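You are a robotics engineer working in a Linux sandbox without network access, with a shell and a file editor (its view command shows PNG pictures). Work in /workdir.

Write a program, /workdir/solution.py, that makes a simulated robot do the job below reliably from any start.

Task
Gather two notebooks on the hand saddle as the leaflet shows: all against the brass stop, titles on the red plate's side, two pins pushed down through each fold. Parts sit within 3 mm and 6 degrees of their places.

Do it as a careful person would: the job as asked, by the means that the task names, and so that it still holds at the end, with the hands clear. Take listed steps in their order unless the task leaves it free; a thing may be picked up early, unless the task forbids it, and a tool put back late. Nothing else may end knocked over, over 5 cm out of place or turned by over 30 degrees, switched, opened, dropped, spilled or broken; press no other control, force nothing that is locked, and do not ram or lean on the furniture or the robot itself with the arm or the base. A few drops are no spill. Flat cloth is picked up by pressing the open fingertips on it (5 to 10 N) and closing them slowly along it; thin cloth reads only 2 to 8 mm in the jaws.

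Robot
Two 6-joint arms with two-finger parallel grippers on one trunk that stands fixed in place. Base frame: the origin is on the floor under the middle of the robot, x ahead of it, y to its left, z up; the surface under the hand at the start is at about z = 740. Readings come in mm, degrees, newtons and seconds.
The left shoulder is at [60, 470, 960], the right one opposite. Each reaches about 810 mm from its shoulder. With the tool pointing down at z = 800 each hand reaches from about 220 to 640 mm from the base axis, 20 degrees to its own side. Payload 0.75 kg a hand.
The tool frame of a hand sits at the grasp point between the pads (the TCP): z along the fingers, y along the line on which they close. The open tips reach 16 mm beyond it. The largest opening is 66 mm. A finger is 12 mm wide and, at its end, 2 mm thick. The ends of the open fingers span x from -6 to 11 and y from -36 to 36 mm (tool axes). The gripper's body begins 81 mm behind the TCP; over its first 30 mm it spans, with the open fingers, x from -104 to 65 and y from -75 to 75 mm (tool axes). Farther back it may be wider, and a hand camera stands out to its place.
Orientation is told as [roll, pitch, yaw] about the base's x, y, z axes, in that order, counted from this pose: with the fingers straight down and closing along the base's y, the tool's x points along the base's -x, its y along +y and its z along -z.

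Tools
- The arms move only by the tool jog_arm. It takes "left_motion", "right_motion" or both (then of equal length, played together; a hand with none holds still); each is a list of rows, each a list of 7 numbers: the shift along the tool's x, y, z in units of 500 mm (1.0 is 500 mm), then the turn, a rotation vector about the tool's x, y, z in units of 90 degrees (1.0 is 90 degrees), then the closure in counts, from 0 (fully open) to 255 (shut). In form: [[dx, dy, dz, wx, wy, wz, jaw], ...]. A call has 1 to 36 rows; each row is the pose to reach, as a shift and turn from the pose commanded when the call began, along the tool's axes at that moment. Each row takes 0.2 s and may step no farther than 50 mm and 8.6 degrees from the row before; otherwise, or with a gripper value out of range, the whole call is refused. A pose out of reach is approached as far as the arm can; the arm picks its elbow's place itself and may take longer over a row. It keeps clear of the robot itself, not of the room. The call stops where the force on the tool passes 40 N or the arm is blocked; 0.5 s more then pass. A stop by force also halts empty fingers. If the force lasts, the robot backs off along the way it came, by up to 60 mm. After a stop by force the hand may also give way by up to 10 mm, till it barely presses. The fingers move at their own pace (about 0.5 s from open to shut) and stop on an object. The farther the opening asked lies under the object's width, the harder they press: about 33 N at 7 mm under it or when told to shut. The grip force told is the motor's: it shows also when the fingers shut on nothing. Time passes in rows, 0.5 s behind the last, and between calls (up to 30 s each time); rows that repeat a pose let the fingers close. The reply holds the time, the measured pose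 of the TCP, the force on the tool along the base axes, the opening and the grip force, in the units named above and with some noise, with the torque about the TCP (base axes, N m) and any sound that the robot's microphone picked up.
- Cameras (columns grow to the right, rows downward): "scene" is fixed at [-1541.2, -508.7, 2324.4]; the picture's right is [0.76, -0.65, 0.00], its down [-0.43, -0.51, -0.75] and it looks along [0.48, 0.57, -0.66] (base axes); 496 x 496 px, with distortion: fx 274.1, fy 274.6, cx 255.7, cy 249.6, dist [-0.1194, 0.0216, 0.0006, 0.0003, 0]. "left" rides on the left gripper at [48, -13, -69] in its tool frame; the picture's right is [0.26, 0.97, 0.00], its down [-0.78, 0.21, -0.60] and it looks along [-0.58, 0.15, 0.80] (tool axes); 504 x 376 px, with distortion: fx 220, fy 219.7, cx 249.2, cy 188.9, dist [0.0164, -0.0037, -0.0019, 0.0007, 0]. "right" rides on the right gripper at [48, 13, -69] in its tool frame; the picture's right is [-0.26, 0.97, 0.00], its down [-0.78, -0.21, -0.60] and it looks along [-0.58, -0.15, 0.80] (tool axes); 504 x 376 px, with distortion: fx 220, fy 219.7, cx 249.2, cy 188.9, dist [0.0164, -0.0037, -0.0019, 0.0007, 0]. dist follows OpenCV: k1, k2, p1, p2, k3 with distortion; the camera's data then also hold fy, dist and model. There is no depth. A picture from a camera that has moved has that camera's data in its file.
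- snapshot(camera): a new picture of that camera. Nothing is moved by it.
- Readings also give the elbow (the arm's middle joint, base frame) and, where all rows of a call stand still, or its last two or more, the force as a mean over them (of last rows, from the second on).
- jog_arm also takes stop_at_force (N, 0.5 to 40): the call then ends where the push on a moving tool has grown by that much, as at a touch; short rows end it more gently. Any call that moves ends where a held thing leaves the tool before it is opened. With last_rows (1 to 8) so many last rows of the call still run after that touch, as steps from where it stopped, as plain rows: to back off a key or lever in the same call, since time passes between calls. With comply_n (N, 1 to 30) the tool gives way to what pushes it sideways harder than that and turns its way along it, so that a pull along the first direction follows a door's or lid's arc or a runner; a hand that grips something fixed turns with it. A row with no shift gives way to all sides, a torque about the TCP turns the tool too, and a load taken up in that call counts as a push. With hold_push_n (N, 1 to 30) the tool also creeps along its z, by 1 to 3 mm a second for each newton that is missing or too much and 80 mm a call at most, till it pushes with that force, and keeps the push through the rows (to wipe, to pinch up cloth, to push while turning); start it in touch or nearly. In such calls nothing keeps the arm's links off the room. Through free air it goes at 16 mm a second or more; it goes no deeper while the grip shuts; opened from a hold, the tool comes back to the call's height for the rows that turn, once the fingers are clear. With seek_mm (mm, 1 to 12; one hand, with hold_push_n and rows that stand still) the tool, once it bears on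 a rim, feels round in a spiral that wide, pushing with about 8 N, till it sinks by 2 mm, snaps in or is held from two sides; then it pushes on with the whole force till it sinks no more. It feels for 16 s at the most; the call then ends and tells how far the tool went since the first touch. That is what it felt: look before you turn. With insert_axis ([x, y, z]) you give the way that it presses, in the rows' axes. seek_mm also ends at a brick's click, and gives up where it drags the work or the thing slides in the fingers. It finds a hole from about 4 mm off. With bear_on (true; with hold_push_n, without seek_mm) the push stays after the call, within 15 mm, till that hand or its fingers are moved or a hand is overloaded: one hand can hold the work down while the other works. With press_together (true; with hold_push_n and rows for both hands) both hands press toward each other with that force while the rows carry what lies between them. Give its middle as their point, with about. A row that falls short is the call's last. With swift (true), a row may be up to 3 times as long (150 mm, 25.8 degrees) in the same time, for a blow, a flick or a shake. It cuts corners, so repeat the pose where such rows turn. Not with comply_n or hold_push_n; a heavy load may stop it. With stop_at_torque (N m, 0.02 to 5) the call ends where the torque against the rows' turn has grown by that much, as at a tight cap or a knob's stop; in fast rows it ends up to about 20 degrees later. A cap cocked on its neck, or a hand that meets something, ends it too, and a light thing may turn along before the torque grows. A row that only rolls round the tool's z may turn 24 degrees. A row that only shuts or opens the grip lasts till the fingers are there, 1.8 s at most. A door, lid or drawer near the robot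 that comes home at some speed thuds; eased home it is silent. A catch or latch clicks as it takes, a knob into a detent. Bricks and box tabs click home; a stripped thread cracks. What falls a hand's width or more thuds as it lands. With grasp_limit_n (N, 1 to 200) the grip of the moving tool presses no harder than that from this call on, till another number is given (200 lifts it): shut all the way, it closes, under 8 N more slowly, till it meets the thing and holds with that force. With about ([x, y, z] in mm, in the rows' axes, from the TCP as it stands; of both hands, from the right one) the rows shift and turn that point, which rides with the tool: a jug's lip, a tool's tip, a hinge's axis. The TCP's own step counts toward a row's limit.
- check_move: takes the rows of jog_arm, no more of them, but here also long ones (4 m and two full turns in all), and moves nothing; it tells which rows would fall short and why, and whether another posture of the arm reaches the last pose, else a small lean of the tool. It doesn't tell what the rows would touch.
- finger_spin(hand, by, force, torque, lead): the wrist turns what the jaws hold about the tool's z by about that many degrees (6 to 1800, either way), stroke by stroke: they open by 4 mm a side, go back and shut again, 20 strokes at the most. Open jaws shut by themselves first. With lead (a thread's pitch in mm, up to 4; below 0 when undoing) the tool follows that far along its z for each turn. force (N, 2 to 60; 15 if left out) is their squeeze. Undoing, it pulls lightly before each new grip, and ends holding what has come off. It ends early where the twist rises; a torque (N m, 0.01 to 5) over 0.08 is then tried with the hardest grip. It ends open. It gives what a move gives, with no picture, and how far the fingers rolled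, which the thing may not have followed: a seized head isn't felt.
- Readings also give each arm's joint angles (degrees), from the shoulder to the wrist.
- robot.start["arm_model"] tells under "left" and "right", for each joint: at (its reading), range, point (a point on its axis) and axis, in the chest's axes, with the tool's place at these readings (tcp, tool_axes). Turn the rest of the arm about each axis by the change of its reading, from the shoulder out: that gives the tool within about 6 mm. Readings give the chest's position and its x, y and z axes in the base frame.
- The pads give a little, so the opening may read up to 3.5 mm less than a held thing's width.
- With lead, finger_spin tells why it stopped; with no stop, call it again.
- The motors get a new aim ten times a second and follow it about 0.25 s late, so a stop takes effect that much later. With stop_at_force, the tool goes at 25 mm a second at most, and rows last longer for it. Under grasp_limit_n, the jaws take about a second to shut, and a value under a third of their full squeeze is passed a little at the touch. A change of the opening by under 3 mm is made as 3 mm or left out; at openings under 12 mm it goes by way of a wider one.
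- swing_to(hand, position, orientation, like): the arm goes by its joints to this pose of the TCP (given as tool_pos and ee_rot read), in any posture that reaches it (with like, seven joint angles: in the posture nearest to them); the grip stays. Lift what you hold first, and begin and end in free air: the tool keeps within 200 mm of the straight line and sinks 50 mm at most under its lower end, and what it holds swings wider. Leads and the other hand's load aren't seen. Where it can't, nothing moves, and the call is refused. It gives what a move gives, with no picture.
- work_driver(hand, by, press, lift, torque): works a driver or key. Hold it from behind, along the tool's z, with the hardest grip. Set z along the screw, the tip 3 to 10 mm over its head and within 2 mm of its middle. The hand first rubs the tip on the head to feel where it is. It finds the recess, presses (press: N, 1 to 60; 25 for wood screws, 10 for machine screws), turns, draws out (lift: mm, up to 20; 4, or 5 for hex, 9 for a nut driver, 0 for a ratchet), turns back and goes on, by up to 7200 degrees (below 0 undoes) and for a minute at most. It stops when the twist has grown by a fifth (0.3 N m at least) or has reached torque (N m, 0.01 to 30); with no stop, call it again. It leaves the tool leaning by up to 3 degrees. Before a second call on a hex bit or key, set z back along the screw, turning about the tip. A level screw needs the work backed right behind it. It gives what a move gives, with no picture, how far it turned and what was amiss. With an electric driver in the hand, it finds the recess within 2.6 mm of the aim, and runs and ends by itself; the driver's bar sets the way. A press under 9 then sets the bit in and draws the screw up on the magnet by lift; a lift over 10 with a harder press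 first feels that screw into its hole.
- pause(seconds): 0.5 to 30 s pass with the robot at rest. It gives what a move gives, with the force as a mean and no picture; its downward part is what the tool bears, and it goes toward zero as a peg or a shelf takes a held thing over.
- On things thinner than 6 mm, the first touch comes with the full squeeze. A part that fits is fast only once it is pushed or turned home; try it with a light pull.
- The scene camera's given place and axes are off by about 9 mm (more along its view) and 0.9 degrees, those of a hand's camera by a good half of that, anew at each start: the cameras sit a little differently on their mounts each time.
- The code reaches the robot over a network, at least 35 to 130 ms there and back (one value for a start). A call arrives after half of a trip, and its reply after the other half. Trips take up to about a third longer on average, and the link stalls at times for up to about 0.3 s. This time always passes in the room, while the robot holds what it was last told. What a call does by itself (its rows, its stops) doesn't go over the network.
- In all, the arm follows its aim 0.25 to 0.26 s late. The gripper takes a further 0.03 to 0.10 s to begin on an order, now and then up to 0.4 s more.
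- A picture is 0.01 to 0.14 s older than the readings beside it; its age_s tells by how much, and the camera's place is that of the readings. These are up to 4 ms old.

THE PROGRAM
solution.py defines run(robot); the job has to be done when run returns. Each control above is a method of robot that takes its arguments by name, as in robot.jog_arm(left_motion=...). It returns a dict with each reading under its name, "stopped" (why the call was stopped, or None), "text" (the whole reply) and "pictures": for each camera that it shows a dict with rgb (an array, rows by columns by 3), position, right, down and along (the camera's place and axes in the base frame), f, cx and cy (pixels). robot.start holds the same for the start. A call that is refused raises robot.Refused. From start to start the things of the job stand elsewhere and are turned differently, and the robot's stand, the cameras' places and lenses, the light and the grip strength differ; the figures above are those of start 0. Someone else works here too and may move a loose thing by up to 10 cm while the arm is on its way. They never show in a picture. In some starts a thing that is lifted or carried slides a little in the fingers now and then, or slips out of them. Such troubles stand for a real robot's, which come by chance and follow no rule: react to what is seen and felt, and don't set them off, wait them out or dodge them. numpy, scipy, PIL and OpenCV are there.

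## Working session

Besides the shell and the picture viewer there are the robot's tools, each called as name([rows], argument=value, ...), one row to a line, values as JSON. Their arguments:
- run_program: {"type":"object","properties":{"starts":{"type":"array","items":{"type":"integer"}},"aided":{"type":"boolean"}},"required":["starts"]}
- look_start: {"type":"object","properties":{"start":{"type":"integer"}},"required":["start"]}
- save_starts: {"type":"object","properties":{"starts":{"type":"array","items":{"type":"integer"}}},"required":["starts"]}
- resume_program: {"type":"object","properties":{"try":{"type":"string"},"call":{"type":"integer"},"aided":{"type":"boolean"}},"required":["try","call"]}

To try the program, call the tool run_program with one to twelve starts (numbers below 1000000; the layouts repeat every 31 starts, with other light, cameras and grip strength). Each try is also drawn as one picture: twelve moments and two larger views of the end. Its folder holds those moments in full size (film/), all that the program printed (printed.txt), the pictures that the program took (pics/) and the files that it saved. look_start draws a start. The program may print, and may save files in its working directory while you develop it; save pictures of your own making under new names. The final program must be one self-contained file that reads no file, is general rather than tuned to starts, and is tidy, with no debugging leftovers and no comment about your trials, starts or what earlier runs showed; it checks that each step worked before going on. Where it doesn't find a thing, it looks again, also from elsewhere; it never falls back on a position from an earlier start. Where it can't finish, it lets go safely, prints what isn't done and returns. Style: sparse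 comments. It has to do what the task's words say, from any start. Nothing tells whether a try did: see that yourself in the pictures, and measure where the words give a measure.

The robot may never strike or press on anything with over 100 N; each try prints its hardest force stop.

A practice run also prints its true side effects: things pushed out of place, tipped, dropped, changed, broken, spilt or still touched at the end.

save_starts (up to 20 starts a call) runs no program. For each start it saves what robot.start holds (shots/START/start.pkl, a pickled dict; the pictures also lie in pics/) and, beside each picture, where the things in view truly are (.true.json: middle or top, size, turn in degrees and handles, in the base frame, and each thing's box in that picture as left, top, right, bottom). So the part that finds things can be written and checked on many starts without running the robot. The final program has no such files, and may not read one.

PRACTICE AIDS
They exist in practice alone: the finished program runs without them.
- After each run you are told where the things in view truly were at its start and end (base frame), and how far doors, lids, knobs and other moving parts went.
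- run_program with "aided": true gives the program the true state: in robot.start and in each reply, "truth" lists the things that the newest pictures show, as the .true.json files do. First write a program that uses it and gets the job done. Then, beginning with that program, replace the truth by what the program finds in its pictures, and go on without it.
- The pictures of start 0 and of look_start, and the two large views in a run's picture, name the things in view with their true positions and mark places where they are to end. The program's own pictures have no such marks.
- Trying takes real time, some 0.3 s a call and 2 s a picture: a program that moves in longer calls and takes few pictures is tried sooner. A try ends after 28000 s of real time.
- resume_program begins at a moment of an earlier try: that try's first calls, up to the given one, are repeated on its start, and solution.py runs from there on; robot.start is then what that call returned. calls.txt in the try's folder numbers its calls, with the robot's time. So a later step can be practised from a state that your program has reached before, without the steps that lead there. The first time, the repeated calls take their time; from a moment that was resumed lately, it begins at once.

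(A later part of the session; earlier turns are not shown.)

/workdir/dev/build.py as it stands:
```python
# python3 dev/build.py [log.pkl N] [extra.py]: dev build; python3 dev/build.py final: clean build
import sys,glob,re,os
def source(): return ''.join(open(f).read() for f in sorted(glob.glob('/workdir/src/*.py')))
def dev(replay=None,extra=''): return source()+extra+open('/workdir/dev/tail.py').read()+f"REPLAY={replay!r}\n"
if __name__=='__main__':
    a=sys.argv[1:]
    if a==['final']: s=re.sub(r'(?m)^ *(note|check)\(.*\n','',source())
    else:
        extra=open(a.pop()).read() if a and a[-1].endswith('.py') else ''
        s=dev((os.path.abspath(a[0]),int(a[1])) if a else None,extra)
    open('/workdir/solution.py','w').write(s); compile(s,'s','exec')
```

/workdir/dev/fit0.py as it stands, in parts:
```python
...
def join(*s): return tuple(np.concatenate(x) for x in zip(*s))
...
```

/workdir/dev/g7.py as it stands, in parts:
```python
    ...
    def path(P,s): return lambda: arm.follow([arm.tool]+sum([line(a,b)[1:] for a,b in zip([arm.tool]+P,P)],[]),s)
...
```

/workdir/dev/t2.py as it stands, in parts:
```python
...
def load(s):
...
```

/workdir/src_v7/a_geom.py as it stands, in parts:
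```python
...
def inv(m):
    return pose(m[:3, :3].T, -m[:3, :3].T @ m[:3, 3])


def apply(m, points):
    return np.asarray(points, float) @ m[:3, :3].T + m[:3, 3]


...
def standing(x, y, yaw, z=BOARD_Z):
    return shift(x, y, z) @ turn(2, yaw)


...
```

```bash
cd /workdir; sed -n 1,330p src/e_job.py
```

```text
# ---------------------------------------------------------------- the job

LAYERS = (("white", "white"), ("yellow", "yellow"), ("blue", "blue"), ("teal", "purple"))
STOCK = ([("board", "wood"), ("saddle", "steel")] + [("section", colour) for pair in LAYERS[:3] for colour in pair]
         + [("cover", colour) for colour in LAYERS[3]] + [("pin", "red")] * 4)
SEAT_HEIGHTS = (41.0, 45.0, 49.0, 53.0)
FOLD_CENTRE = STOP_HALF + FOLD_LENGTH / 2
HOLES = [half * (FOLD_CENTRE + out) for out in (-FOLD_HOLE, FOLD_HOLE) for half in (1, -1)]
HOLE_Z, PIN_SEAT_Z = SEAT_HEIGHTS[-1] + FOLD_HEIGHT, 157.0
FULL_GRIP, FOLD_GRIP, SPINE = 200, 4, 4.1
PLATE = grid((-146, -48), (-56, -40), (12.6, 14))
SURE, LIKELY = 1.15, 0.9

# Doubts about a pose: three turns, then three shifts.
LOOSE = {"board": (0.03, 0.03, 3, 10, 10, 0.1), "saddle": (0.05, 0.05, 2, 4, 4, 0.1), "pin": (2, 2, 0, 3, 3, 1),
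         "section": (3, 2, 2, 3, 3, 2), "cover": (3, 2, 2, 3, 3, 2)}
FOLD_SLIDE, PIN_SLIDE = (1.2, 1.2, 0.3, 1, 0.1, 0.4), (0.7, 0.7, 0, 0.2, 0.2, 0.3)


def outlooks(hand, variant):
    g, (dx, dy, yaw) = SIDE[hand], ((0, 0, 0), (-30, -45, -35), (15, 40, 30))[variant % 3]
    return [within_reach(hand, pointing((x + dx, (y + dy) * g, z), (turned + yaw) * g, lean), 585)
            for x, y, z, turned, lean in ((330, 300, 1090, 5, -10), (480, 330, 1080, 5, -15),
                                          (400, 330, 1080, -70, -10), (370, 90, 1050, -10, 0))]


def parking(hand):
    return pointing((300, 430 * SIDE[hand], 1080), -72 * SIDE[hand], -10)


class Job:
    def __init__(self, robot):
        self.robot, self.scene = robot, Scene(STOCK)
        self.arms = {hand: Arm(robot, self.scene, hand) for hand in HANDS}
        self.board, self.saddle, *self.parts = self.scene.things
        self.stacks, self.pins, self.holes = {-1: [], 1: []}, [], list(HOLES)
        self.rounds, self.levels, self.plan, self.pin_lean = 0, dict.fromkeys(HANDS, 0.0), NO_PLAN, None

    @property
    def done(self):
        return self.stacks[-1] + self.stacks[1] + self.pins

    def loose(self, colour=None):
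        busy = self.done + [arm.held for arm in self.arms.values()]
        return [t for t in self.parts if t not in busy and colour in (None, t.colour)]

    def on_saddle(self, thing):
        return inv(self.scene.frame(self.saddle)) @ self.scene.frame(thing)

    def other(self, arm):
        return self.arms[HANDS[arm.hand == "left"]]

    def look(self, arm, thing=None, spread=None):
        expect(arm.holds or not arm.held, f"the {arm.held} slipped out")
        view = arm.snap()
        self.scene.observe(view, [thing])
        note(*odd(self, thing))
        if thing:
            self.scene.track(view, thing, spread)
        return view

    def park(self, arm):
        if np.linalg.norm(arm.tool[:3, 3] - parking(arm.hand)[:3, 3]) > 60:
            arm.travel(parking(arm.hand), 1.2)

    def take_over(self, hand):
        self.park(self.other(self.arms[hand]))
        return self.arms[hand]

    # ------------------------------------------------------------ finding

    def look_round(self):
        scene, views = self.scene, []
        for arm in (arm for arm in self.arms.values() if not arm.held):
            own = []
            if arm.opening < OPEN - 2:
                arm.grip(OPEN)
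            for m in outlooks(arm.hand, self.rounds):
                arm.swing(m)
                own.append(arm.snap())
            arm.swing(parking(arm.hand))
            if arm.hand not in scene.mounts:
                scene.mounts[arm.hand] = fit_mount(own, arm.nominal_mount)
                for view in own:
                    view.mask_fingers(scene.mounts[arm.hand])
            views += own
        self.rounds += 1
        return views

    def assign(self, things, found):
        """Gives the best of the found poses to the things that were nearest to them."""
        found = [item for item in distinct(found, 18 if things[0].kind == "pin" else 38) if item[0] > LIKELY][:len(things)]
        ways = np.array([np.linalg.norm(t.local[:3, 3] - m[:3, 3]) ** 0.5 for t in things for _, m in found])
        for thing in things:
            thing.score = 0.0
        for i, j in zip(*linear_sum_assignment(ways.reshape(len(things), -1))):
            thing, (things[i].score, m) = things[i], found[j]
            agreement = m[:3, 0] @ thing.local[:3, 0]
            thing.facing *= abs(agreement) > 0.7
            self.scene.put(thing, m @ turn(2, 180 * (agreement < 0)), LOOSE[thing.kind])

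    def locate(self, views):
        """Finds the saddle and all loose things anew."""
        scene, doubt = self.scene, self.scene.cov.copy()
        for view in views:
            scene.observe(view, scene.things[1:])
        for view in views:
            scene.aim(view)
        scene.cov, centre = doubt, self.board.local[:2, 3]
        tops = ("steel", *(stack[-1].colour for stack in self.stacks.values() if stack))
        self.assign([self.saddle], search(views, "saddle", tops, centre, 1))
        saddle, bare = scene.frame(self.saddle), [scene.masked(view, self.done) for view in views]
        for kind, colour in dict.fromkeys((t.kind, t.colour) for t in self.loose()):
            things = self.loose(colour)
            found = search(bare, kind, colour, centre, len(things), BOARD_Z + PIN_LENGTH * (kind == "pin"))
            for place in self.next_places(colour):
                m = saddle @ place
                found.append(refine(views, template(kind, colour), (*m[:2, 3], heading(m)), m[2, 3], 5, True))
            self.assign(things, found)
        self.sort_pins(bare)
        for view in views:
            scene.observe(view, [t for t in self.parts if not t.score])
        for thing in [t for t in self.loose() if t.kind == "cover"] + ([] if self.done else [self.saddle]):
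            for view in views:
                scene.aim(view)
                scene.judge_facing(view, thing)
            if thing.facing < 0:
                scene.turn_round(thing)

    def sort_pins(self, views):
        """Tells the pins that stand in their blocks from those that have strayed, and looks for these."""
        scene, pins = self.scene, self.loose("red")
        for pin in pins:
            pin.stray = pin.score < LIKELY + 0.1
            pin.block = pin.block if pin.stray else pin.local
        strays = [pin for pin in pins if pin.stray]
        if strays and self.pin_lean is not None:
            views = [scene.masked(view, [pin for pin in pins if not pin.stray]) for view in views]
            for view in views:
                view.blank([apply(inv(view.camera) @ scene.frame(self.saddle), PLATE)], 3)
            self.assign(strays, stray_heads(views, self.board.local[:2, 3], len(strays)))

    def next_places(self, colour):
        """Where on the saddle a fold of this colour may have landed."""
        return [shift(half * (FOLD_CENTRE + gap), 0, SEAT_HEIGHTS[len(stack)]) for half, stack in self.stacks.items()
                for gap in (3, 25, 50) if len(stack) < len(LAYERS) and LAYERS[len(stack)][half > 0] == colour]

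    def survey(self):
        """Looks over the board, and from further places while anything is in doubt."""
        scene, views, first = self.scene, [], not self.rounds
        wanted = [self.saddle] + ([] if any(arm.held for arm in self.arms.values()) else self.loose())
        for _ in range(3):
            views += self.look_round()
            now = dict(scene.readings)
            if first:
                scene.reset()
                scene.put(self.board, find_board(scene, views), LOOSE["board"])
            self.locate(views)
            scene.readings.update(now)
            note("survey", [round(t.facing, 1) for t in scene.things if t.kind in ("saddle", "cover")], [round(t.score, 1) for t in scene.things[1:]])
            if all(t.score > SURE and (t.facing > 0.8 or t.kind in ("section", "pin")) for t in wanted):
                break
        if not self.saddle.score:
            raise Impasse("the saddle is not to be seen")

    def confirm_saddle(self, arm):
        """Judges by the last picture or, where a load hid the saddle in it, by one of the parked hand."""
        things = [self.saddle] + [stack[-1] for stack in self.stacks.values() if stack and stack[-1].tracked]
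        if sum(t.samples for t in things) < 30:
            self.look(self.other(arm))
        samples = sum(t.samples for t in things)
        note("saddle", samples, round(sum(t.samples * t.support for t in things) / max(samples, 1), 2))
        expect(samples < 30 or sum(t.samples * t.support for t in things) > 0.5 * samples, "the saddle is not where it was")

    # ------------------------------------------------------------ folds

    def seat(self, fold, half):
        """The fold's place in the saddle's frame; a section may face either way."""
        turned = fold.kind == "section" and self.on_saddle(fold)[0, 0] < 0
        return shift(half * FOLD_CENTRE, 0, SEAT_HEIGHTS[len(self.stacks[half])]) @ turn(2, 180 * turned)

    def gap(self, fold, half):
        return half * self.on_saddle(fold)[0, 3] - FOLD_CENTRE

    def goals(self, fold, half):
        """Where to let go with a leaf grasp, whose finger needs the end to overhang, and with a spine grasp.

        For the sake of reach the fold may be rolled; a rolled leaf is let go from higher up.
        """
        def goal(gap, roll, pivot, rise, flip):
            return seat @ shift(half * gap, 0, pivot + rise) @ turn(0, roll) @ turn(2, flip) @ shift(z=-pivot)

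        seat = self.scene.frame(self.saddle) @ shift(*self.seat(fold, half)[:3, 3])
        flips = (0,) if fold.kind == "cover" else (0, 180)
        return ([(extra + (roll / 10) ** 2, goal(gap, roll, 25, 7 + 1.5 * abs(roll), flip))
                 for gap, extra in ((32, 0), (48, 1.5)) for roll in range(-24, 25, 8) for flip in flips],
                [(extra + (roll / 6) ** 2, goal(gap, roll, FOLD_HEIGHT, 0, flip))
                 for gap, extra in ((3, 0), (24, 1), (42, 2)) for roll in range(-18, 19, 6) for flip in flips])

    def sight(self, arm, fold, spread=(1, 1, 1, 2, 2, 1)):
        view = self.look(arm, fold, spread)
        check("pick", self, fold)
        expect(fold.support > 0.6, f"the {fold} is not where it was")
        if fold.kind == "cover":
            self.scene.judge_facing(view, fold)
            note("facing", round(fold.facing, 1))
            expect(fold.facing > 0, f"the {fold} faces the other way")

    def approach(self, arm, fold, plan):
        """Brings the open fingers to both sides of the ridge or of a leaf."""
        arm.open_to(plan.grasps.opening)
        arm.travel(self.scene.frame(fold) @ backed(plan, 65))
        for distance, speed in ((27, 0.4), (0, 0.3)):
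            self.sight(arm, fold)
            expect(arm.go(self.scene.frame(fold) @ backed(plan, distance), speed), f"the way to the {fold} is blocked")

    def pinch(self, arm, fold, grasp):
        """Closes lightly on the very spine, as the slanted leaves squeeze out of a grip. The opening tells the depth."""
        for attempt in range(12):
            self.sight(arm, fold, (0.5, 0.5, 0.5, 1, 1, 0.3))
            spine, level = self.scene.frame(fold) @ grasp, self.levels[arm.hand]
            arm.trim(raised(spine, level), tolerance=(1.5, 1.5, 0.5))
            arm.grip(0, FOLD_GRIP)
            height = (apply(arm.tool, TIP) - apply(spine, TIP))[2]
            depth = max((arm.opening - SPINE) / (2 * SLOPE), -3)
            note("pinch", round(level, 1), f"{height:.1f}:{arm.opening}")
            if SPINE - 0.55 - 0.05 * attempt < arm.opening < SPINE + 0.5 + 0.04 * attempt:
                return
            self.levels[arm.hand] = np.clip(level + 0.6 * (height + depth - level), -6, 6)
            arm.grip(16)
        raise Trouble(f"the fingers find no hold on the {fold}")

    def lift_by_leaf(self, arm, fold, grasp):
        self.sight(arm, fold)
        arm.trim(self.scene.frame(fold) @ grasp, tolerance=(1.2, 1.2, 2.5))
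        arm.grip(0, FULL_GRIP)
        note("leaf", arm.opening)
        self.take(arm, fold, arm.tool, apply(grasp, TIP), (1.5, 1, 1.5, 1, 0.5, 1))
        arm.go(raised(arm.tool, 8), 0.15)

    def lift_by_spine(self, arm, fold, grasp):
        """Takes a fold up; its spine swivels to lie flat between the fingers."""
        for _ in range(5):
            self.pinch(arm, fold, grasp)
            closed = arm.tool
            arm.go(raised(closed, 8), 0.1)
            note("lifted", arm.opening)
            if arm.opening > SPINE - 1:
                point = (apply(grasp, TIP)[0], 0, FOLD_HEIGHT - PINCH_DEPTH)
                self.take(arm, fold, closed, point, (3, 2, 2, 1.5, 0.5, 1.5))
                swivel = Rotation.from_rotvec(0.8 * np.cross((0, 1, 0), fold.local[1, :3]) * np.sign(fold.local[1, 1]))
                fold.local = fold.local @ shift(*point) @ pose(swivel.as_matrix()) @ inv(shift(*point))
                return
            if arm.opening > 1.6:
                arm.go(closed, 0.1, free=False)
            arm.grip(16)
        raise Trouble(f"the {fold} does not stay in the fingers")

    def take(self, arm, thing, tool, point, spread):
        """Notes that the fingers, at this pose, have centred a point of the thing between them."""
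        thing.origin = self.scene.frame(thing)
        local = inv(tool) @ thing.origin
        local[1, 3] -= apply(local, point)[1]
        self.scene.put(thing, local, spread, arm.hand)
        arm.held, arm.width = thing, arm.opening

    def release(self, arm, place, parent=None):
        thing, arm.held = arm.held, None
        self.scene.put(thing, place, np.zeros(6), parent)
        arm.grip(PIN_OPENING if thing.kind == "pin" else self.plan.grasps.opening)

    def watch_fold(self, arm, fold):
        self.look(arm, fold, FOLD_SLIDE)
        check("held", self, fold)
        expect(fold.support > 0.5, f"the {fold} has shifted in the fingers")

    def hang(self, arm, fold, half, plan):
        saddle = self.scene.frame(self.saddle)
        planned, slant = inv(saddle) @ plan.goal, (inv(saddle) @ plan.tool)[:3, :3]
        wide, top = abs(planned[0, 3]) - FOLD_CENTRE, apply(planned, (0, 0, FOLD_HEIGHT))
        hover = self.seat(fold, half)[2, 3] + HOVER - planned[2, 3]

        def tool(gap, height):
            rot = slant @ fold.local[:3, :3]
            rot = Rotation.from_rotvec(np.cross(rot[:, 0], planned[:3, 0])).as_matrix() @ rot
            ridge = pose(rot, top + (half * (gap - wide), 0, height))
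            return self.scene.frame(self.saddle) @ ridge @ shift(z=-FOLD_HEIGHT) @ inv(fold.local)

        arm.travel(tool(max(wide, 22), hover))
        self.watch_fold(arm, fold)
        self.confirm_saddle(arm)
        arm.go(tool(max(wide, 14), hover / 2), 0.5)
        self.watch_fold(arm, fold)
        steps = ((wide, 16), (wide, 1)) if wide > 10 else ((5, 22), (-1, 14), (-1.5, 1))
        for number, (gap, height) in enumerate(steps):
            if arm.holds and number:
                self.look(arm, fold, FOLD_SLIDE)
                check("held", self, fold)
            if arm.holds:
                arm.go(tool(gap, height), 0.25, free=False)
        self.release(arm, shift(half * np.clip(self.gap(fold, half), 0.5, 60)) @ self.seat(fold, half), self.saddle)
        self.leave(arm, fold, half)

    def draw_back(self, arm):
        """The way out of the last grasp on a fold."""
        out = arm.tool @ shift(z=-35 * (self.plan.grasps is LEAVES))
        return line(arm.tool, out) + line(out, raised(out, 50))[1:]

    def leave(self, arm, fold, half):
        """Rises from a fold on the saddle and looks where it has come to rest."""
        self.scene.loosen(self.saddle, (0, 0, 0.2, 1.2, 0.5, 0))
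        for lower in self.stacks[half]:
            lower.tracked = False
        way = self.draw_back(arm)
        inward = pose(pos=-half * 35 * (self.plan.grasps is not LEAVES) * self.scene.frame(self.saddle)[:3, 0]) @ way[-1]
        arm.follow(way + line(way[-1], inward)[1:], 0.5)
        self.look(arm, fold, (0.5, 0.15, 0.3, 2.5, 0.3, 0.15))
        check("left", self, fold)
        expect(fold.support > 0.55, f"the {fold} did not settle on the saddle")

    def slide(self, fold, half):
        """Draws a fold that hangs on the saddle up to the stop."""
        scene, seat = self.scene, self.seat(fold, half)
        plan = self.plan = Planner(scene, fold).carry(scene.frame(fold), [(0, scene.frame(self.saddle) @ seat)], DRAGS, WORST)
        note("slide plan", fold, plan.hand, round(plan.cost, 1), describe(plan.grasp))
        expect(plan.hand, f"the {fold} cannot be reached")
        arm = self.take_over(plan.hand)
        self.approach(arm, fold, plan)
        self.pinch(arm, fold, plan.grasp)
```

```bash
cd /workdir; sed -n 330,585p src/e_job.py; cat dev/tail.py; cat dev/s.py dev/n.sh dev/rp.py
```

```text
        self.pinch(arm, fold, plan.grasp)
        above, gap = raised(arm.tool, 4), self.gap(fold, half)
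        goal = pose(pos=-half * (gap + 2) * scene.frame(self.saddle)[:3, 0]) @ above
        arm.follow(line(arm.tool, above) + line(above, goal)[1:], 0.12, free=False)
        note("slid", arm.opening)
        arm.grip(FOLD_OPENING)
        scene.put(fold, shift(half * 0.5) @ seat, (0, 0, 0, gap / 3, 0, 0), self.saddle)
        self.leave(arm, fold, half)

    def set_down(self, arm, place):
        thing = arm.held
        arm.travel(raised(place @ inv(thing.local), 30))
        self.look(arm, thing, FOLD_SLIDE)
        arm.go(raised(place @ inv(thing.local), 1), 0.2, free=False)
        self.release(arm, place)
        arm.follow(line(arm.tool, raised(arm.tool, 60)) if thing.kind == "pin" else self.draw_back(arm), 0.5)
        self.look(arm, thing, (1, 1, 3, 4, 4, 1))
        check("set", self, thing)

    def route(self, fold, half):
        """The best plan for a fold, and whether it leads straight to the saddle or to a better place on the board."""
        planner, start, goals = Planner(self.scene, fold), self.scene.frame(fold), self.goals(fold, half)
        direct = planner.direct(start, goals)
        relay = planner.relay(start, goals, min(direct.cost - 1.5, WORST)) if direct.cost > 5 else NO_PLAN
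        return (relay, False) if relay.hand else (direct, True)

    def carry(self, fold, half):
        plan, direct = self.route(fold, half)
        note("plan", fold, half, plan.hand, round(plan.cost, 1), direct, "LEAF" if plan.grasps is LEAVES else "SPINE", describe(plan.grasp), plan.hand and untwist(inv(self.scene.frame(self.saddle)) @ plan.goal))
        expect(plan.hand, f"the {fold} cannot be reached")
        arm, self.plan = self.take_over(plan.hand), plan
        self.approach(arm, fold, plan)
        (self.lift_by_leaf if plan.grasps is LEAVES else self.lift_by_spine)(arm, fold, plan.grasp)
        arm.go(raised(arm.tool, 40), 0.6)
        self.watch_fold(arm, fold)
        if direct:
            self.hang(arm, fold, half, plan)
        else:
            self.set_down(arm, plan.goal)

    def gather(self, fold, half):
        """Brings a fold nearer to its place; tells whether it is there."""
        expect(fold.score, f"the {fold} is not to be seen standing")
        off, gap = untwist(inv(self.seat(fold, half)) @ self.on_saddle(fold)), self.gap(fold, half)
        astride = np.abs(off[:3]).max() < 4 and np.abs(off[4:]).max() < 3.5 and -3 < gap < 70
        if astride and gap < 1.5 and fold.parent is self.saddle:
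            return True
        (self.slide if astride else self.carry)(fold, half)

    # ------------------------------------------------------------ pins

    def inspect(self, pin):
        """Finds out from close by how a stray pin lies."""
        scene, head, views = self.scene, apply(self.scene.frame(pin), (0, 0, -PIN_HEAD / 2)), []
        arm = self.take_over(min(HANDS, key=lambda hand: np.linalg.norm(head - shoulder(hand))))
        arm.open_to(OPEN)
        for _ in range(2):
            taken = [unit(view.camera[:3, 3] - head) for view in views]
            post = viewpoint(scene, arm.hand, head, lambda d: 6 * (1 - d[:, 2]) + sum(60 * np.maximum(d @ t - 0.75, 0) for t in taken),
                             150, scene.solids([pin]))
            expect(post is not None, "a fallen pin cannot be looked at")
            arm.travel(post)
            views.append(self.look(arm))
        for view in views:
            scene.aim(view)
        before, results = scene.state(), []
        for top, m in pin_poses(views, head):
            scene.restore(before)
            scene.put(pin, m, (3, 3, 0, 1.5, 1.5, 1.5))
            for view in views:
                scene.fit(view, [pin])
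                top += pin.support
            results.append((top, scene.state()))
        top, state = max(results, key=lambda result: result[0])
        scene.restore(state)
        note("inspect", [round(r[0], 1) for r in results], scene.frame(pin)[:3, 3], scene.frame(pin)[:3, 2] * 10)
        check("stray", self, pin)
        expect(top > 2.5, "a fallen pin is not to be made out")

    def pick_pin(self, arm, pin, take):
        scene = self.scene
        grasp = inv(pin_frame(scene, pin)) @ take

        def tool(height):
            return raised(pin_frame(scene, pin) @ grasp, height)

        scene.put(pin, pin_frame(scene, pin), (3, 3, 0, 3, 3, 2 if pin.stray else 0.7))
        arm.open_to(PIN_OPENING)
        arm.travel(tool(60))
        for height, spread in ((28, 1), (0, 1), (None, 0.5)):
            self.look(arm, pin, (spread, spread, 0, spread, spread, spread if pin.stray else 0.1))
            check("pick", self, pin)
            expect(pin.support > 0.55, "a pin is not where it was")
            if height is not None:
                expect(arm.go(tool(height), 0.4), "the way to a pin is blocked")
        arm.trim(tool(-1.5 * pin.stray), tolerance=(0.8, 0.8, 1 if pin.stray else 2))
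        arm.grip(0, FULL_GRIP)
        note("grip", arm.opening)
        expect(8 < arm.opening < 27, "the fingers missed a pin")
        self.take(arm, pin, arm.tool, (0, 0, -PIN_GRIP_DEPTH), (3, 3, 0, 1, 1, 1))
        arm.go(raised(arm.tool, 40), 0.2)
        self.look(arm, pin, PIN_SLIDE)
        check("held", self, pin)

    def insert(self, arm, x, push):
        scene, pin, helper = self.scene, arm.held, self.other(arm)

        def hole():
            return apply(scene.frame(self.saddle), (x, 0, HOLE_Z))

        def tool(height):
            """Holds the pin upright with its tip this far along the way that it will sink."""
            held, way = push @ pin.local, arm.sink_axes(hole())[2]
            upright = Rotation.from_rotvec(np.cross(held[:3, 2], (0, 0, 1))).as_matrix() @ held[:3, :3]
            arc = max(height + 2, 0) * way * (1, 1, 0) / way[2]
            return pose(upright, hole() + arc + (0, 0, PIN_LENGTH + height)) @ inv(pin.local)

        def point():
            return apply(pin.local, (0, 0, -PIN_LENGTH))

        def watch(tag):
            """The tip's offset from the hole, in the saddle's axes."""
            self.look(arm, pin, PIN_SLIDE)
            if post is not None:
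                self.look(helper, pin, np.multiply(PIN_SLIDE, 0.5))
            note(tag, pin.shaft_seen, "tip", apply(self.on_saddle(pin), (0, 0, -PIN_LENGTH)) - (x, 0, HOLE_Z), arm.force[2])
            return apply(self.on_saddle(pin), (0, 0, -PIN_LENGTH)) - (x, 0, HOLE_Z)

        arm.travel(tool(30))
        self.look(arm, pin, np.multiply(PIN_SLIDE, 2))
        self.confirm_saddle(arm)
        own = unit(((push @ scene.mounts[arm.hand])[:3, 3] - hole()) * (1, 1, 0))
        post = viewpoint(scene, helper.hand, hole() + (0, 0, 12), lambda d: (d @ own / 0.3) ** 2 + ((d[:, 2] - 0.35) / 0.25) ** 2,
                         160, arm_solids(arm.hand, tool(0)) + arm_solids(arm.hand, tool(-42)))
        if post is not None:
            helper.open_to(OPEN)
            helper.travel(post)
            self.look(helper, pin, PIN_SLIDE)
        for attempt in range(7):
            expect(attempt < 6, "a pin does not find its hole")
            arm.go(tool(9), 0.2)
            for _ in range(8):
                height = watch("near")[2]
                miss = apply(tool(height), point()) - apply(arm.tool, point())
                if np.linalg.norm(miss) < 0.8 and 1.5 < height < 15:
                    break
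                arm.trim(tool(8), point(), (0.55, 0.55, 5), 8, arm.sink_axes(hole()))
            arm.sink(apply(arm.tool, point())[2] - hole()[2] + 12)
            off = watch("sunk")
            if off[2] < -6 and abs(off[1]) < 2.9 and abs(off[0]) < 3.5:
                break
            note("MISS")
        for height in (-25, -47):
            arm.go(tool(height), 0.1, free=False)
        self.release(arm, shift(x, 0, PIN_SEAT_Z), self.saddle)
        arm.go(raised(arm.tool, 35), 0.4)
        self.look(arm, pin, (1, 1, 0, 0.7, 0.7, 1.5))
        check("done", self, pin)
        arm.go(raised(arm.tool, 30), 0.6)
        expect(pin.support > 0.55 and np.linalg.norm(pin.local[:3, 3] - (x, 0, PIN_SEAT_Z)) < 4, "a pin is not down in its hole")
        return pin

    def fasten(self):
        """Sets a pin into the first open hole; a stray pin goes first, into the hole that suits it."""
        scene = self.scene
        seats = {x: scene.frame(self.saddle) @ shift(x, 0, PIN_SEAT_Z) for x in self.holes}
        arm = next((arm for arm in self.arms.values() if arm.held), None)
        if arm:
            push = best_pin_grasp(scene, arm.hand, arm.held, seats[self.holes[0]], self.pin_lean, 50, 12)[1]
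            expect(push is not None, "a hole cannot be reached")
        else:
            pins = [t for t in self.loose("red") if t.score]
            expect(pins, "no pin is to be seen")
            strays = [t for t in pins if t.stray][:1]
            for pin in strays:
                self.inspect(pin)
                for x, seat in seats.items():
                    if np.linalg.norm(scene.frame(pin)[:3, 3] - seat[:3, 3]) < 3:
                        return self.pinned(pin, x)
            plans = {x: plan_pin(scene, strays or pins, seats[x]) for x in (self.holes if strays else self.holes[:1])}
            self.holes.sort(key=lambda x: plans[x][0] if x in plans else np.inf)
            cost, hand, pin, lean, take, push = plans[self.holes[0]]
            note("pin plan", self.holes[0], hand, round(cost, 1), hand and describe(inv(scene.frame(self.saddle)) @ push))
            expect(hand, "a pin or its hole cannot be reached")
            arm, self.pin_lean = self.take_over(hand), lean
            self.pick_pin(arm, pin, take)
        return self.pinned(self.insert(arm, self.holes[0], push), self.holes[0])

    def pinned(self, pin, x):
        self.scene.put(pin, shift(x, 0, PIN_SEAT_Z), (1, 1, 0, 0.5, 0.5, 0.5), self.saddle)
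        self.pins.append(pin)
        self.holes = [other for other in HOLES if other in self.holes and other != x]
        return True

    # ------------------------------------------------------------ the whole

    def free_hands(self, keep=()):
        """Puts back what the hands still hold, but for the kinds to keep, and parks them."""
        for arm in sorted(self.arms.values(), key=lambda arm: bool(arm.held)):
            if arm.held and not arm.holds:
                self.release(arm, self.scene.frame(arm.held))
            elif arm.held and arm.held.kind not in keep:
                self.set_down(arm, arm.held.origin)
            elif not arm.held and arm.opening < PIN_OPENING - 2:
                arm.grip(PIN_OPENING)
            self.park(arm)
        for thing in self.loose():
            if thing.parent:
                self.scene.put(thing, self.scene.frame(thing), LOOSE[thing.kind])

    def persist(self, step, *arguments):
        """Repeats a step till it is done; after a mishap everything is looked for again."""
        mishaps = []
        for _ in range(12):
            try:
                if mishaps and mishaps[-1]:
                    self.free_hands(keep=("pin",))
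                    self.survey()
                    mishaps.append(None)
                if step(*arguments):
                    return
            except (Trouble, self.robot.Refused) as trouble:
                note("TROUBLE", trouble)
                mishaps.append(trouble)
        raise Impasse(next((trouble for trouble in mishaps[::-1] if trouble), "a fold does not come up to the stop"))

    def effort(self, folds, half):
        plans = [self.route(fold, side) for fold, side in zip(folds, (half, -half))]
        return sum(plan.cost + 3 * (not direct) for plan, direct in plans)

    def work(self):
        self.arms["right"].swing(parking("right"))
        self.survey()
        left_half = 1 if self.scene.frame(self.saddle)[1, 0] > 0 else -1
        for layer, colours in enumerate(LAYERS):
            for half in (left_half, -left_half)[::1 if layer % 2 else -1]:
                folds = sorted(self.loose(colours[half > 0]), key=lambda t: -t.local[1, 3] * half * left_half)
                if len(folds) == 2 and self.effort(folds, half) > 15:
                    folds = min(folds, folds[::-1], key=lambda order: self.effort(order, half))
                self.persist(self.gather, folds[0], half)
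                self.stacks[half].append(folds[0])
        while self.holes:
            self.persist(self.fasten)


def run(robot):
    job = Job(robot)
    try:
        job.work()
    except (Trouble, Impasse, robot.Refused) as reason:
        print(f"Not done, as {reason}. Still to place:", ", ".join(str(t) for t in job.parts if t not in job.done))
    for _ in range(3):
        try:
            return job.free_hands()
        except (Trouble, robot.Refused) as reason:
            print(f"The hands are not clear yet, as {reason}.")

# ---- dev harness
import pickle, os, sys, traceback, time
np.set_printoptions(suppress=True,precision=1,linewidth=200,floatmode='fixed')
REC=None
np.set_printoptions(legacy='1.25')
def odd(job,thing):
    o=[f'{t.colour}{t.support:.2f}/{t.samples}' for t in job.scene.things if t is not thing and t.tracked and t.parent not in HANDS and t.samples>=20 and t.support<.45]
    return ['odd']+o if o else []
def note(*a):
    if not a: return
    if REC is None or REC.r is None: print(f"[{len(REC.log) if REC else ''}]",*a)
    elif len(REC.log)>=len(REC.old):
        with open('notes.txt','a') as f: print(f"[{len(REC.log)}]",*a,file=f)
def describe(g):
    if g is None: return ''
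    z=-g[:3,2]; return f"along{np.degrees(np.arcsin(z[0])):.0f} across{np.degrees(np.arctan2(z[1],z[2])):.0f} off{apply(g,TIP)[0]:.0f} cam{np.sign(g[0,0]):+.0f}"
def true_thing(thing,sc):
    c=apply(sc.frame(thing),(0,0,{'saddle':72,'pin':-30,'board':5}.get(thing.kind,43)))
    L=[x for x in REC.truth if x['name'].endswith(thing.kind) and (thing.kind in('saddle','board') or thing.colour in x['name'])]
    return min(L,key=lambda x:np.linalg.norm(x['centre']-c)) if L else None
def check(tag,job,thing):
    sc=job.scene; S=sc.frame(job.saddle); m=inv(S)@sc.frame(thing); k={'pin':-30}.get(thing.kind,43)
    o=f"{tag} {thing.colour} sup{thing.support:.2f}/{thing.samples} S{job.saddle.support:.2f}/{job.saddle.samples} est{apply(m,(0,0,k))} rpy{(Rotation.from_matrix(m[:3,:3]).as_euler('xyz',degrees=True)+90)%180-90}"
    t,s=true_thing(thing,sc),true_thing(job.saddle,sc)
    if t and s:
        yaw=s['yaw']+180*(np.cos(np.radians(s['yaw']-heading(S)))<0)
        o+=f" true{apply(inv(standing(*s['centre'][:2],yaw)),t['centre'])} y{(t['yaw']-yaw+90)%180-90:.0f} t{t['tilt']}"
    if t and thing.parent in HANDS: o+=f" hand{apply(inv(sc.tool(thing.parent)),t['centre'])}"
    for h in HANDS:
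        if job.arms[h].held: o+=f" F{job.arms[h].force} o{job.arms[h].opening}"
    note(o)
    if HOOK: HOOK(tag,job,thing)
HOOK=None
def verdict(T):
    S=[x for x in T if x['name'].endswith('saddle')]
    if not S: return 'no saddle'
    B=inv(standing(*S[0]['centre'][:2],S[0]['yaw'])); good=0; bad=[]
    for x in T:
        c=apply(B,x['centre']); n=x['name']; dy=(x.get('yaw',0)-S[0]['yaw']+180)%360-180
        if n.endswith('register pin'): e=min(np.linalg.norm(c-(a,0,127)) for a in(-109,-39,39,109)); a=x['tilt']
        elif 'folded' in n:
            z=dict(white=84,yellow=88,blue=92).get(n.split()[0],96); xs=dict(teal=[-74],purple=[74]).get(n.split()[0],[-74,74])
            e=min(np.linalg.norm(c-(a,0,z)) for a in xs); a=max(x['tilt'],abs(dy if z==96 else (dy+90)%180-90))
        else: continue
        if e<2.4 and a<5: good+=1
        else: bad.append(f"{n.split()[0]}{c.round().astype(int)}a{a:.0f}")
    return f"GOOD {good} bad {' '.join(bad[:4])}"
def _pack(r):
    r=dict(r)
    if r.get('pictures'): r['pictures']={k:dict(v,rgb=cv2.imencode('.png',np.asarray(v['rgb']))[1]) for k,v in r['pictures'].items()}
    return r
def _unpack(r):
    r=dict(r)
    if r.get('pictures'): r['pictures']={k:dict(v,rgb=cv2.imdecode(v['rgb'],1)) for k,v in r['pictures'].items()}
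    return r
class EndOfLog(BaseException): pass
class Recorder:
    def __init__(s,robot,old=None,n=None):
        s.r=robot; s.log=[]; s.old=old['log'][:n] if old else []; s.truth=[]
        s.start=_unpack(old['start']) if old else robot.start
        s.Refused=robot.Refused if robot else type('Refused',(Exception,),{})
    def __getattr__(s,name):
        def call(**kw):
            def is_trim(n,kw):
                r=kw.get('left_motion') or kw.get('right_motion'); return n=='jog_arm' and len(r) in(2,4) and np.allclose(r[0],r[1])
            def key(n,kw):
                r=kw.get('left_motion') or kw.get('right_motion')
                return (n,kw.get('camera')) if not r else ('left_motion' in kw,is_trim(n,kw),r[0][6],'grasp_limit_n' in kw)
            k=len(s.log); j=k
            while j<len(s.old) and key(*s.old[j][:2])!=key(name,kw) and s.old[j][0]!='snapshot' and not(is_trim(name,kw)): j+=1
            if j<len(s.old) and key(*s.old[j][:2])==key(name,kw) or j==len(s.old): s.log+=s.old[k:j]; k=j
            if k<len(s.old) and name=='jog_arm' and key(*s.old[k][:2])!=key(name,kw):
                return [e[2] for e in s.log if e[0]!='snapshot' and not isinstance(e[2],str)][-1]
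            if k<len(s.old):
                if s.old[k][0]!=name: print('DIVERGED at',k,s.old[k][0],name); raise EndOfLog
                s.log.append(s.old[k]); r=s.old[k][2]
                if isinstance(r,str): raise s.Refused(r)
                r=_unpack(r)
            else:
                if s.r is None: raise EndOfLog
                try: r=getattr(s.r,name)(**kw)
                except s.Refused as e: s.log.append((name,kw,str(e))); note('REFUSED',name,e); raise
                s.log.append((name,kw,_pack(r)))
            if r.get('stopped'): note('STOPPED',r['stopped'])
            if r.get('truth') and name=='snapshot':
                t=r['truth']; s.truth=t['things'] if isinstance(t,dict) else t
            return r
        return call
_follow=Arm.follow
def _fo(self,*a,**k):
    if REC.old and len(REC.log)>=len(REC.old) and not getattr(self,'live',0):
        self.live=1; self.bias=np.zeros(6); self.command=self.q-self.friction(self.q)[0]
    return _follow(self,*a,**k)
Arm.follow=_fo
_run=run
def run(robot):
    global REC
    REC=Recorder(robot,*((pickle.load(open(REPLAY[0],'rb')),REPLAY[1]) if REPLAY else ()))
    t0=time.process_time()
    try: _run(REC)
    except EndOfLog: pass
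    except Exception as e:
        note(traceback.format_exc()); print('EXC',len(REC.log),repr(e))
    finally:
        if robot and 'truth' in robot.start: REC.old=[]; REC.snapshot(camera='scene'); print(verdict(REC.truth))
        note('cpu',round(time.process_time()-t0))
        if robot: pickle.dump(dict(start=_pack(REC.start),log=REC.log),open('log.pkl','wb'))
# digest: python3 dev/s.py RUN... ; one line per run
import sys,re,numpy as np,glob
def vec(s,k):
    m=re.search(k+r'\[([^]]*)\]',s); return np.array(m.group(1).split(),float) if m else None
def digest(run,limit=700):
    o=[]; first=None; last=None
    for l in open(f'runs/{run}/notes.txt'):
        m=re.match(r'\[(\d+)\] (.*)',l)
        if not m:
            if 'Error' in l: o.append(l.strip())
            continue
        n,t=m.groups(); w=t.split()
        if w[0]=='plan': o.append(f"|{n} {w[1][0]}{w[4][0].upper()}{'*' if w[7]=='SPINE' else ''}{float(w[5]):.0f}{'' if w[6]=='True' else '>'}"); first=None
        elif t.startswith('pin plan'): o.append(f"|{n} P{w[3][0].upper()}{float(w[4]):.0f}"); first=None
        elif t.startswith('slide plan'): o.append('s')
        elif w[0]=='pinch': o.append('.')
        elif w[0]=='held' and vec(t,'hand') is not None:
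            h=vec(t,'hand')
            if first is not None and np.linalg.norm(h-first)>2.5: o.append(f" ~{np.linalg.norm(h-first):.0f}")
            first=h
        elif w[0]=='left':
            e,r=vec(t,'est'),vec(t,'true')
            if r is not None and (np.abs(e-r).max()>1.8 or 75.5<abs(r[0])<95): o.append(f"({abs(e[0])-74:.1f}/{abs(r[0])-74:.1f})")
            elif r is None and 75<abs(e[0])<95: o.append(f"({abs(e[0])-74:.1f})")
        elif w[0]=='TROUBLE': o.append(f" !{n} "+' '.join(x for x in w[1:] if x!='the')+'!')
        elif w[0]=='STOPPED': o.append(f" {'LEFT' if 'left the tool' in t else 'STOP'}{n}")
        elif w[0] in('MISS','ASTRAY','REFUSED'): o.append(' '+w[0])
        elif w[0]=='survey' and int(n)>20: o.append('$')
        elif w[0]=='passage': o.append(f" pass{float(w[1]):.0f}")
        elif w[0]=='cpu': o.append(f" END{n} cpu{w[1]}")
    s=''.join(o); return s if len(s)<limit else s[:limit]+'...'
if __name__=='__main__':
    for a in sys.argv[1:]:
        for d in sorted(glob.glob(f'runs/{a}*'),key=lambda d:int(d.split('start')[1])) if '_' not in a else ['runs/'+a]:
            r=d[5:]; print(r,digest(r),'::',open(d+'/printed.txt').read().strip().replace('\n',' / ')[-200:])
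#!/bin/bash
# compact notes: n.sh run from to
awk -F'[][]' -v a=${2:-0} -v b=${3:-99999} '{k=$2+0} k>=a&&k<=b' runs/$1/notes.txt | sed -E 's/\[ +/[/g; s/ +/ /g; s/([0-9])\.0([] ])/\1\2/g' | cut -c1-${4:-160}
# offline replay: python3 dev/rp.py log.pkl [scale cols call...] -> overlays of the looks that ended at these calls
import sys; sys.path[:0]=['/workdir','/workdir/dev']
import build; from ov0 import tile
def replay(log,n=10**6,want=(),scale=1,crop=None,quiet=False,extra='',dots=True):
    G={}; exec(build.dev((log,n),extra),G); ims={}; np=G['np']; cv2=G['cv2']
    if quiet: G['note']=lambda *a:None
    lk=G['Job'].look
    def look(job,arm,thing=None,*a,**k):
        v=lk(job,arm,thing,*a,**k); sc=job.scene; c=len(G['REC'].log); G['JOB']=job; G['VIEW']=v
        if c in want:
            P=sc.outline(v,[t for t in sc.things if t.tracked or t is thing]).points; px=v.project(P); im=(v.image+(1-v.clear[...,None])*(0,0,40)).clip(0,255).astype(np.uint8)
            if crop:
                a=np.clip(v.project(sc.frame(thing)[:3,3]).astype(int)-crop//2,0,v.size-crop); im=im[a[1]:a[1]+crop,a[0]:a[0]+crop]; px=px-a
            im=cv2.resize(im,None,fx=scale,fy=scale,interpolation=cv2.INTER_CUBIC)
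            for a in px if dots else (): cv2.circle(im,tuple(((a+.5)*scale*16-8).astype(int)),10,(255,0,255),-1,cv2.LINE_AA,4)
            im=np.ascontiguousarray(im[::-1,::-1]); cv2.putText(im,str(c),(5,20),0,.6,(255,255,0),2); ims[c]=im
        return v
    G['Job'].look=look; G['run'](None)
    return G,[ims[c] for c in want if c in ims]
if __name__=='__main__':
    import os
    a=sys.argv; want=[int(x) for x in a[4:]]
    G,ims=replay(a[1],max(want) if want else 10**6,want,float(a[2]) if want else 1,quiet=bool(want),crop=int(os.environ.get('CROP',0)))
    if ims: tile(ims,int(a[3]))
```

```bash
cd /workdir; dev/n.sh 035_start0 395 470 200
```

```text
[396] near 10 tip [-1.1 0 8.8] -1.7
[400] near 10 tip [-1.5 0.8 10.2] -1.5
[403] sunk 7 tip [0.5 -1.4 -12.3] 1.2
[408] done red sup1.00/26 S0.83/64 est[38.7 0.7 126.7] rpy[0.3 0.4 0] true[39 -0.7 127] y-29 t0
[409] pin plan -39 left 0.1 along-16 across-20 off-39 cam-1
[412] pick red sup0.96/23 S0.88/128 est[-22.7 -185.6 29.1] rpy[0.6 -3.4 89.4] true[-24.3 -186.6 30] y0 t4
[414] pick red sup0.96/26 S0.84/101 est[-22.4 -185.3 29.2] rpy[0.3 -3.5 89.4] true[-24.3 -186.6 30] y0 t4
[416] pick red sup0.97/32 S0.81/83 est[-22.5 -185 29.1] rpy[0.6 -3.8 89.4] true[-24.3 -186.6 30] y0 t4
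[419] grip 11.5
[421] held red sup0.80/20 S0.88/113 est[-22.6 -185.3 69.4] rpy[-1.2 -1.5 89.4] true[-25.3 -186.6 71] y0 t2 hand[14.6 4.3 31] F[0.7 -1.7 -4.3] o11.5
[423] saddle 115 0.94
[428] near 10 tip [2.7 0.2 11] 0.1
[431] near 10 tip [2 1.1 10.7] -2.5
[435] near 10 tip [2.1 1.3 11] -1.3
[439] near 10 tip [2 1 10.1] -1.0
[443] near 10 tip [1.3 0.7 10.7] -0.7
[446] sunk 9 tip [0.5 0.1 -4.6] 6.9
[446] MISS
[449] near 10 tip [2.4 1.5 9.9] 0.8
[453] near 10 tip [2 0.7 9.2] 0.4
[461] near 10 tip [1.7 0.4 9.7] -0.7
[464] near 10 tip [1.7 0.5 10.2] -1.9
[467] near 10 tip [1.8 0.8 10.5] -2.6
[470] near 10 tip [1.8 0.8 10.8] -0.8
```

```bash
cd /workdir; dev/n.sh 035_start0 470 600 130; cat > dev/e7.py <<'E'
# true pin tip at the 'near'/'sunk' looks
import sys,pickle,numpy as np,re
sys.path[:0]=['/workdir','/workdir/dev']
import build
G={}; exec(build.dev(None,''),G); globals().update({k:v for k,v in G.items() if not k.startswith('__')})
L=pickle.load(open(f'runs/{sys.argv[1]}/log.pkl','rb'))['log']
for n in map(int,sys.argv[2:]):
    for k in (n-2,n-1):
        t=L[k][2].get('truth')
        if L[k][0]=='snapshot' and t:
            t=t['things'] if isinstance(t,dict) else t
            S=[x for x in t if x['name'].endswith('saddle')][0]; B=inv(standing(*S['centre'][:2],S['yaw']))
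            print(k,L[k][1],[(apply(B,x['centre']),x['tilt'],x.get('yaw')) for x in t if x['name'].endswith('pin')])
E
OMP_NUM_THREADS=1 python3 dev/e7.py 035_start0 443 446 470
```

```text
[470] near 10 tip [1.8 0.8 10.8] -0.8
[473] near 10 tip [1.7 0.7 11] -2.6
[476] near 10 tip [1.8 0.8 12.5] -2.1
[479] sunk 9 tip [0.7 0.1 -4.4] 5.5
[479] MISS
[482] near 10 tip [2.9 1.4 11.1] -0.3
[485] near 10 tip [1.5 1.1 13.1] -2.7
[488] sunk 9 tip [0.8 0.9 -4.6] 5.4
[488] MISS
[491] near 10 tip [2.9 1.2 11.1] 0.4
[501] near 10 tip [1.4 -0.1 7.4] -3.0
[506] near 10 tip [1.8 0.3 9.9] -1.4
[516] near 10 tip [2.6 0.6 9.4] 1.0
[526] near 10 tip [1.7 0.8 8] -1.1
[532] near 10 tip [1.3 1.2 10] 0.7
[535] sunk 9 tip [1 0.9 -4.6] 5.4
[535] MISS
[538] near 10 tip [1.3 0.1 8.1] -3.5
[548] near 10 tip [1.5 0.4 8.8] -0.3
[553] near 10 tip [1.2 0.6 8.3] -2.8
[556] sunk 9 tip [1.1 0.5 -4.7] 5.2
[556] MISS
[559] near 10 tip [0.8 2.1 10.5] -1.3
[562] near 10 tip [1.8 0.7 8.6] -2.1
[566] near 10 tip [2.4 1 10] 0.4
[570] near 10 tip [1.6 1.5 11.1] -0.9
[573] sunk 9 tip [0.9 0.6 -4.7] 6.8
[573] MISS
[573] TROUBLE a pin does not find its hole
[584] survey [10.0, 6.5, 7.3] [1.0, 1.5, 1.6, 1.6, 1.5, 1.6, 1.5, 1.3, 1.3, 1.5, 1.1, 1.5, 0]
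[593] survey [10.0, 6.5, 7.3] [1.1, 1.5, 1.6, 1.6, 1.5, 1.6, 1.5, 1.3, 1.3, 1.5, 1.4, 1.5, 1.5]
441 {'camera': 'left'} [(array([-37.0,   0.6, 179.0]), 0, -69.0), (array([ 39.0,  -0.7, 127.0]), 0, -118.0), (array([ -24.3, -131.6,   30.0]), 4, -89.0), (array([  25.7, -131.5,   30.0]), 4, -89.0)]
442 {'camera': 'right'} [(array([-37.0,   0.6, 179.0]), 0, -69.0), (array([ 39.0,  -0.7, 127.0]), 0, -118.0), (array([ -24.3, -131.6,   30.0]), 4, -89.0), (array([  25.7, -131.5,   30.0]), 4, -89.0)]
444 {'camera': 'left'} [(array([-38.0,   0.7, 164.0]), 1, -69.0), (array([ 39.0,  -0.7, 127.0]), 0, -118.0), (array([ -24.3, -131.6,   30.0]), 4, -89.0), (array([  25.7, -131.5,   30.0]), 4, -89.0)]
445 {'camera': 'right'} [(array([-38.0,   0.7, 164.0]), 1, -69.0), (array([ 39.0,  -0.7, 127.0]), 0, -118.0), (array([ -24.3, -131.6,   30.0]), 4, -89.0), (array([  25.7, -131.5,   30.0]), 4, -89.0)]
468 {'camera': 'left'} [(array([-37.0,   0.6, 179.0]), 1, -69.0), (array([ 39.0,  -0.7, 127.0]), 0, -118.0), (array([ -24.3, -131.6,   30.0]), 4, -89.0), (array([  25.7, -131.5,   30.0]), 4, -89.0)]
469 {'camera': 'right'} [(array([-37.0,   0.6, 179.0]), 1, -69.0), (array([ 39.0,  -0.7, 127.0]), 0, -118.0), (array([ -24.3, -131.6,   30.0]), 4, -89.0), (array([  25.7, -131.5,   30.0]), 4, -89.0)]
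```

```bash
cd /workdir; cat > dev/e7.py <<'E'
# true things on the saddle at given calls
import sys,pickle,numpy as np,re
sys.path[:0]=['/workdir','/workdir/dev']
import build
G={}; exec(build.dev(None,''),G); globals().update({k:v for k,v in G.items() if not k.startswith('__')})
L=pickle.load(open(f'runs/{sys.argv[1]}/log.pkl','rb'))['log']
for n in map(int,sys.argv[2:]):
    for k in range(n-1,0,-1):
        t=L[k][2].get('truth')
        if L[k][0]=='snapshot' and t:
            t=t['things'] if isinstance(t,dict) else t
            S=[x for x in t if x['name'].endswith('saddle')]
            if not S: continue
            S=S[0]; B=inv(standing(*S['centre'][:2],S['yaw']))
            print(k,L[k][1]['camera'],'S',S['centre'],S['yaw'],' '.join(f"{x['name'][:2]}{apply(B,x['centre'])}t{x['tilt']}" for x in t if x['centre'][2]>815 and x is not S and abs(apply(B,x['centre'])[1])<30))
            break
E
OMP_NUM_THREADS=1 python3 dev/e7.py 035_start0 403 446 573 620 650 700; dev/n.sh 035_start0 593 640 130; python3 dev/s.py 035
```

```text
402 left S [511.0, 14.0, 824.0] -89.0 wh[-77.0   0.3  84.0]t0 wh[75.0 -0.3 84.0]t0 ye[75.0 -0.3 88.0]t0 ye[-76.0   0.3  88.0]t0 bl[-76.0   0.3  92.0]t0 bl[74.0 -0.3 92.0]t0 te[-74.0   0.3  96.0]t0 pu[74.0 -0.3 96.0]t0 re[ 39.0  -0.7 157.0]t1
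445 right S [511.0, 14.0, 824.0] -89.0 wh[-77.0   0.3  83.0]t0 wh[75.0 -0.3 84.0]t0 ye[74.0 -0.3 88.0]t0 ye[-77.0   0.3  87.0]t0 bl[-76.0   0.3  91.0]t0 bl[74.0 -0.3 92.0]t0 te[-74.0   0.3  95.0]t0 pu[74.0 -0.3 96.0]t0 re[-38.0   0.7 164.0]t1 re[ 39.0  -0.7 127.0]t0
572 right S [511.0, 14.0, 824.0] -89.0 wh[-77.0   0.3  83.0]t0 wh[75.0 -0.3 84.0]t0 ye[74.0 -0.3 88.0]t0 ye[-77.0   0.3  87.0]t0 bl[-76.0   0.3  91.0]t0 bl[74.0 -0.3 92.0]t0 te[-74.0   0.3  95.0]t0 pu[74.0 -0.3 96.0]t0 re[-37.0   1.6 164.0]t1 re[ 39.0  -0.7 127.0]t0
618 right S [511.0, 14.0, 824.0] -89.0 wh[-77.0   0.3  83.0]t0 wh[75.0 -0.3 84.0]t0 ye[74.0 -0.3 88.0]t0 ye[-77.0   0.3  87.0]t0 bl[-76.0   0.3  91.0]t1 bl[74.0 -0.3 92.0]t0 te[-74.0   0.3  95.0]t0 pu[74.0 -0.3 96.0]t0 re[-38.0   0.7 164.0]t1 re[ 39.0  -0.7 127.0]t0
649 right S [511.0, 14.0, 824.0] -89.0 wh[-75.0   0.3  84.0]t0 wh[75.0 -0.3 84.0]t0 ye[75.0 -0.3 88.0]t0 ye[-74.0   0.3  88.0]t0 bl[-74.0   0.3  92.0]t0 bl[74.0 -0.3 92.0]t0 te[-74.0   0.3  96.0]t0 pu[74.0 -0.3 96.0]t0 re[-39.0   0.7 127.0]t1 re[ 39.0  -0.7 127.0]t0 ad[-690.8   20.1   64.0]t0
699 left S [511.0, 14.0, 824.0] -89.0 wh[-75.0   0.3  84.0]t0 wh[75.0 -0.3 84.0]t0 ye[74.0 -0.3 88.0]t0 ye[-74.0   0.3  88.0]t0 bl[-74.0   0.3  92.0]t0 bl[74.0 -0.3 92.0]t0 te[-74.0   0.3  96.0]t0 pu[74.0 -0.3 96.0]t0 re[-39.0  -0.3 127.0]t2 re[ 39.0  -0.7 127.0]t0 re[109.0   0.1 127.0]t0 re[-109.0   -0.1  127.0]t2
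[593] survey [10.0, 6.5, 7.3] [1.1, 1.5, 1.6, 1.6, 1.5, 1.6, 1.5, 1.3, 1.3, 1.5, 1.4, 1.5, 1.5]
[602] survey [10.0, 6.5, 7.3] [1.1, 1.5, 1.6, 1.6, 1.5, 1.6, 1.5, 1.3, 1.3, 1.5, 1.5, 1.5, 1.5]
[604] saddle 82 0.98
[609] near 10 tip [1.1 2.1 11] 0.2
[616] near 10 tip [0.9 1.2 9] -0.1
[619] sunk 10 tip [0.3 0.1 -5.1] 5.4
[619] MISS
[622] near 10 tip [1.2 1.8 10.2] -0.1
[628] near 10 tip [1.3 1.4 8] 0.0
[631] sunk 10 tip [0.8 0.6 -5.1] 6.0
[631] MISS
[634] near 10 tip [0.7 1 9.8] -3.9
[637] sunk 8 tip [-1.7 -0.6 -13.2] 0.4
035_start0 |19 wR*4>..|42 wR2 pass19 !44 white section is not where it was! pass20$|65 wR1s..|102 wL2s..|142 yL2 ~3s.|178 yR*5.. ~9|205 bR2 ~12s.|237 bL1s.|274 tL1s..|314 pR1s...|360 PR0|409 PL0 MISS MISS MISS MISS MISS MISS !573 a pin does not find its hole!$$$ MISS MISS|643 PR0|675 PL0 END704 cpu79 :: GOOD 12 bad
035_start4 |19 wR5 ~10s....|76 wL2 !90 saddle is not where it was!$|117 wL2(27.9/25.3)s..... LEFT174|177 yL5 ~10s.|217 yR*5.. LEFT233 !233 right arm was stopped on its way!$$|273 yR*5.. ~10|306 bR2 ~12s.|339 bL2 ~9s. LEFT381...s.. LEFT419..|430 tL1s....|486 pR1 pass38 ~3s..|526 PR0|559 PR0|597 PR0|627 PL0 END667 cpu77 :: GOOD 10 bad
035_start10 |19 wR4 ~3s..|59 wL2 ~4s...|108 yL*6>.... LEFT137|140 yL2 ~3s.|177 yR*6. ~5|205 bR2 ~9s..|245 bL1s..|285 tL3 ~11(33.8/43.0)s....|341 pR1s.|375 PR1|437 PL1|496 PR0 LEFT528|532 PL0 END585 cpu69 :: GOOD 11 bad
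```

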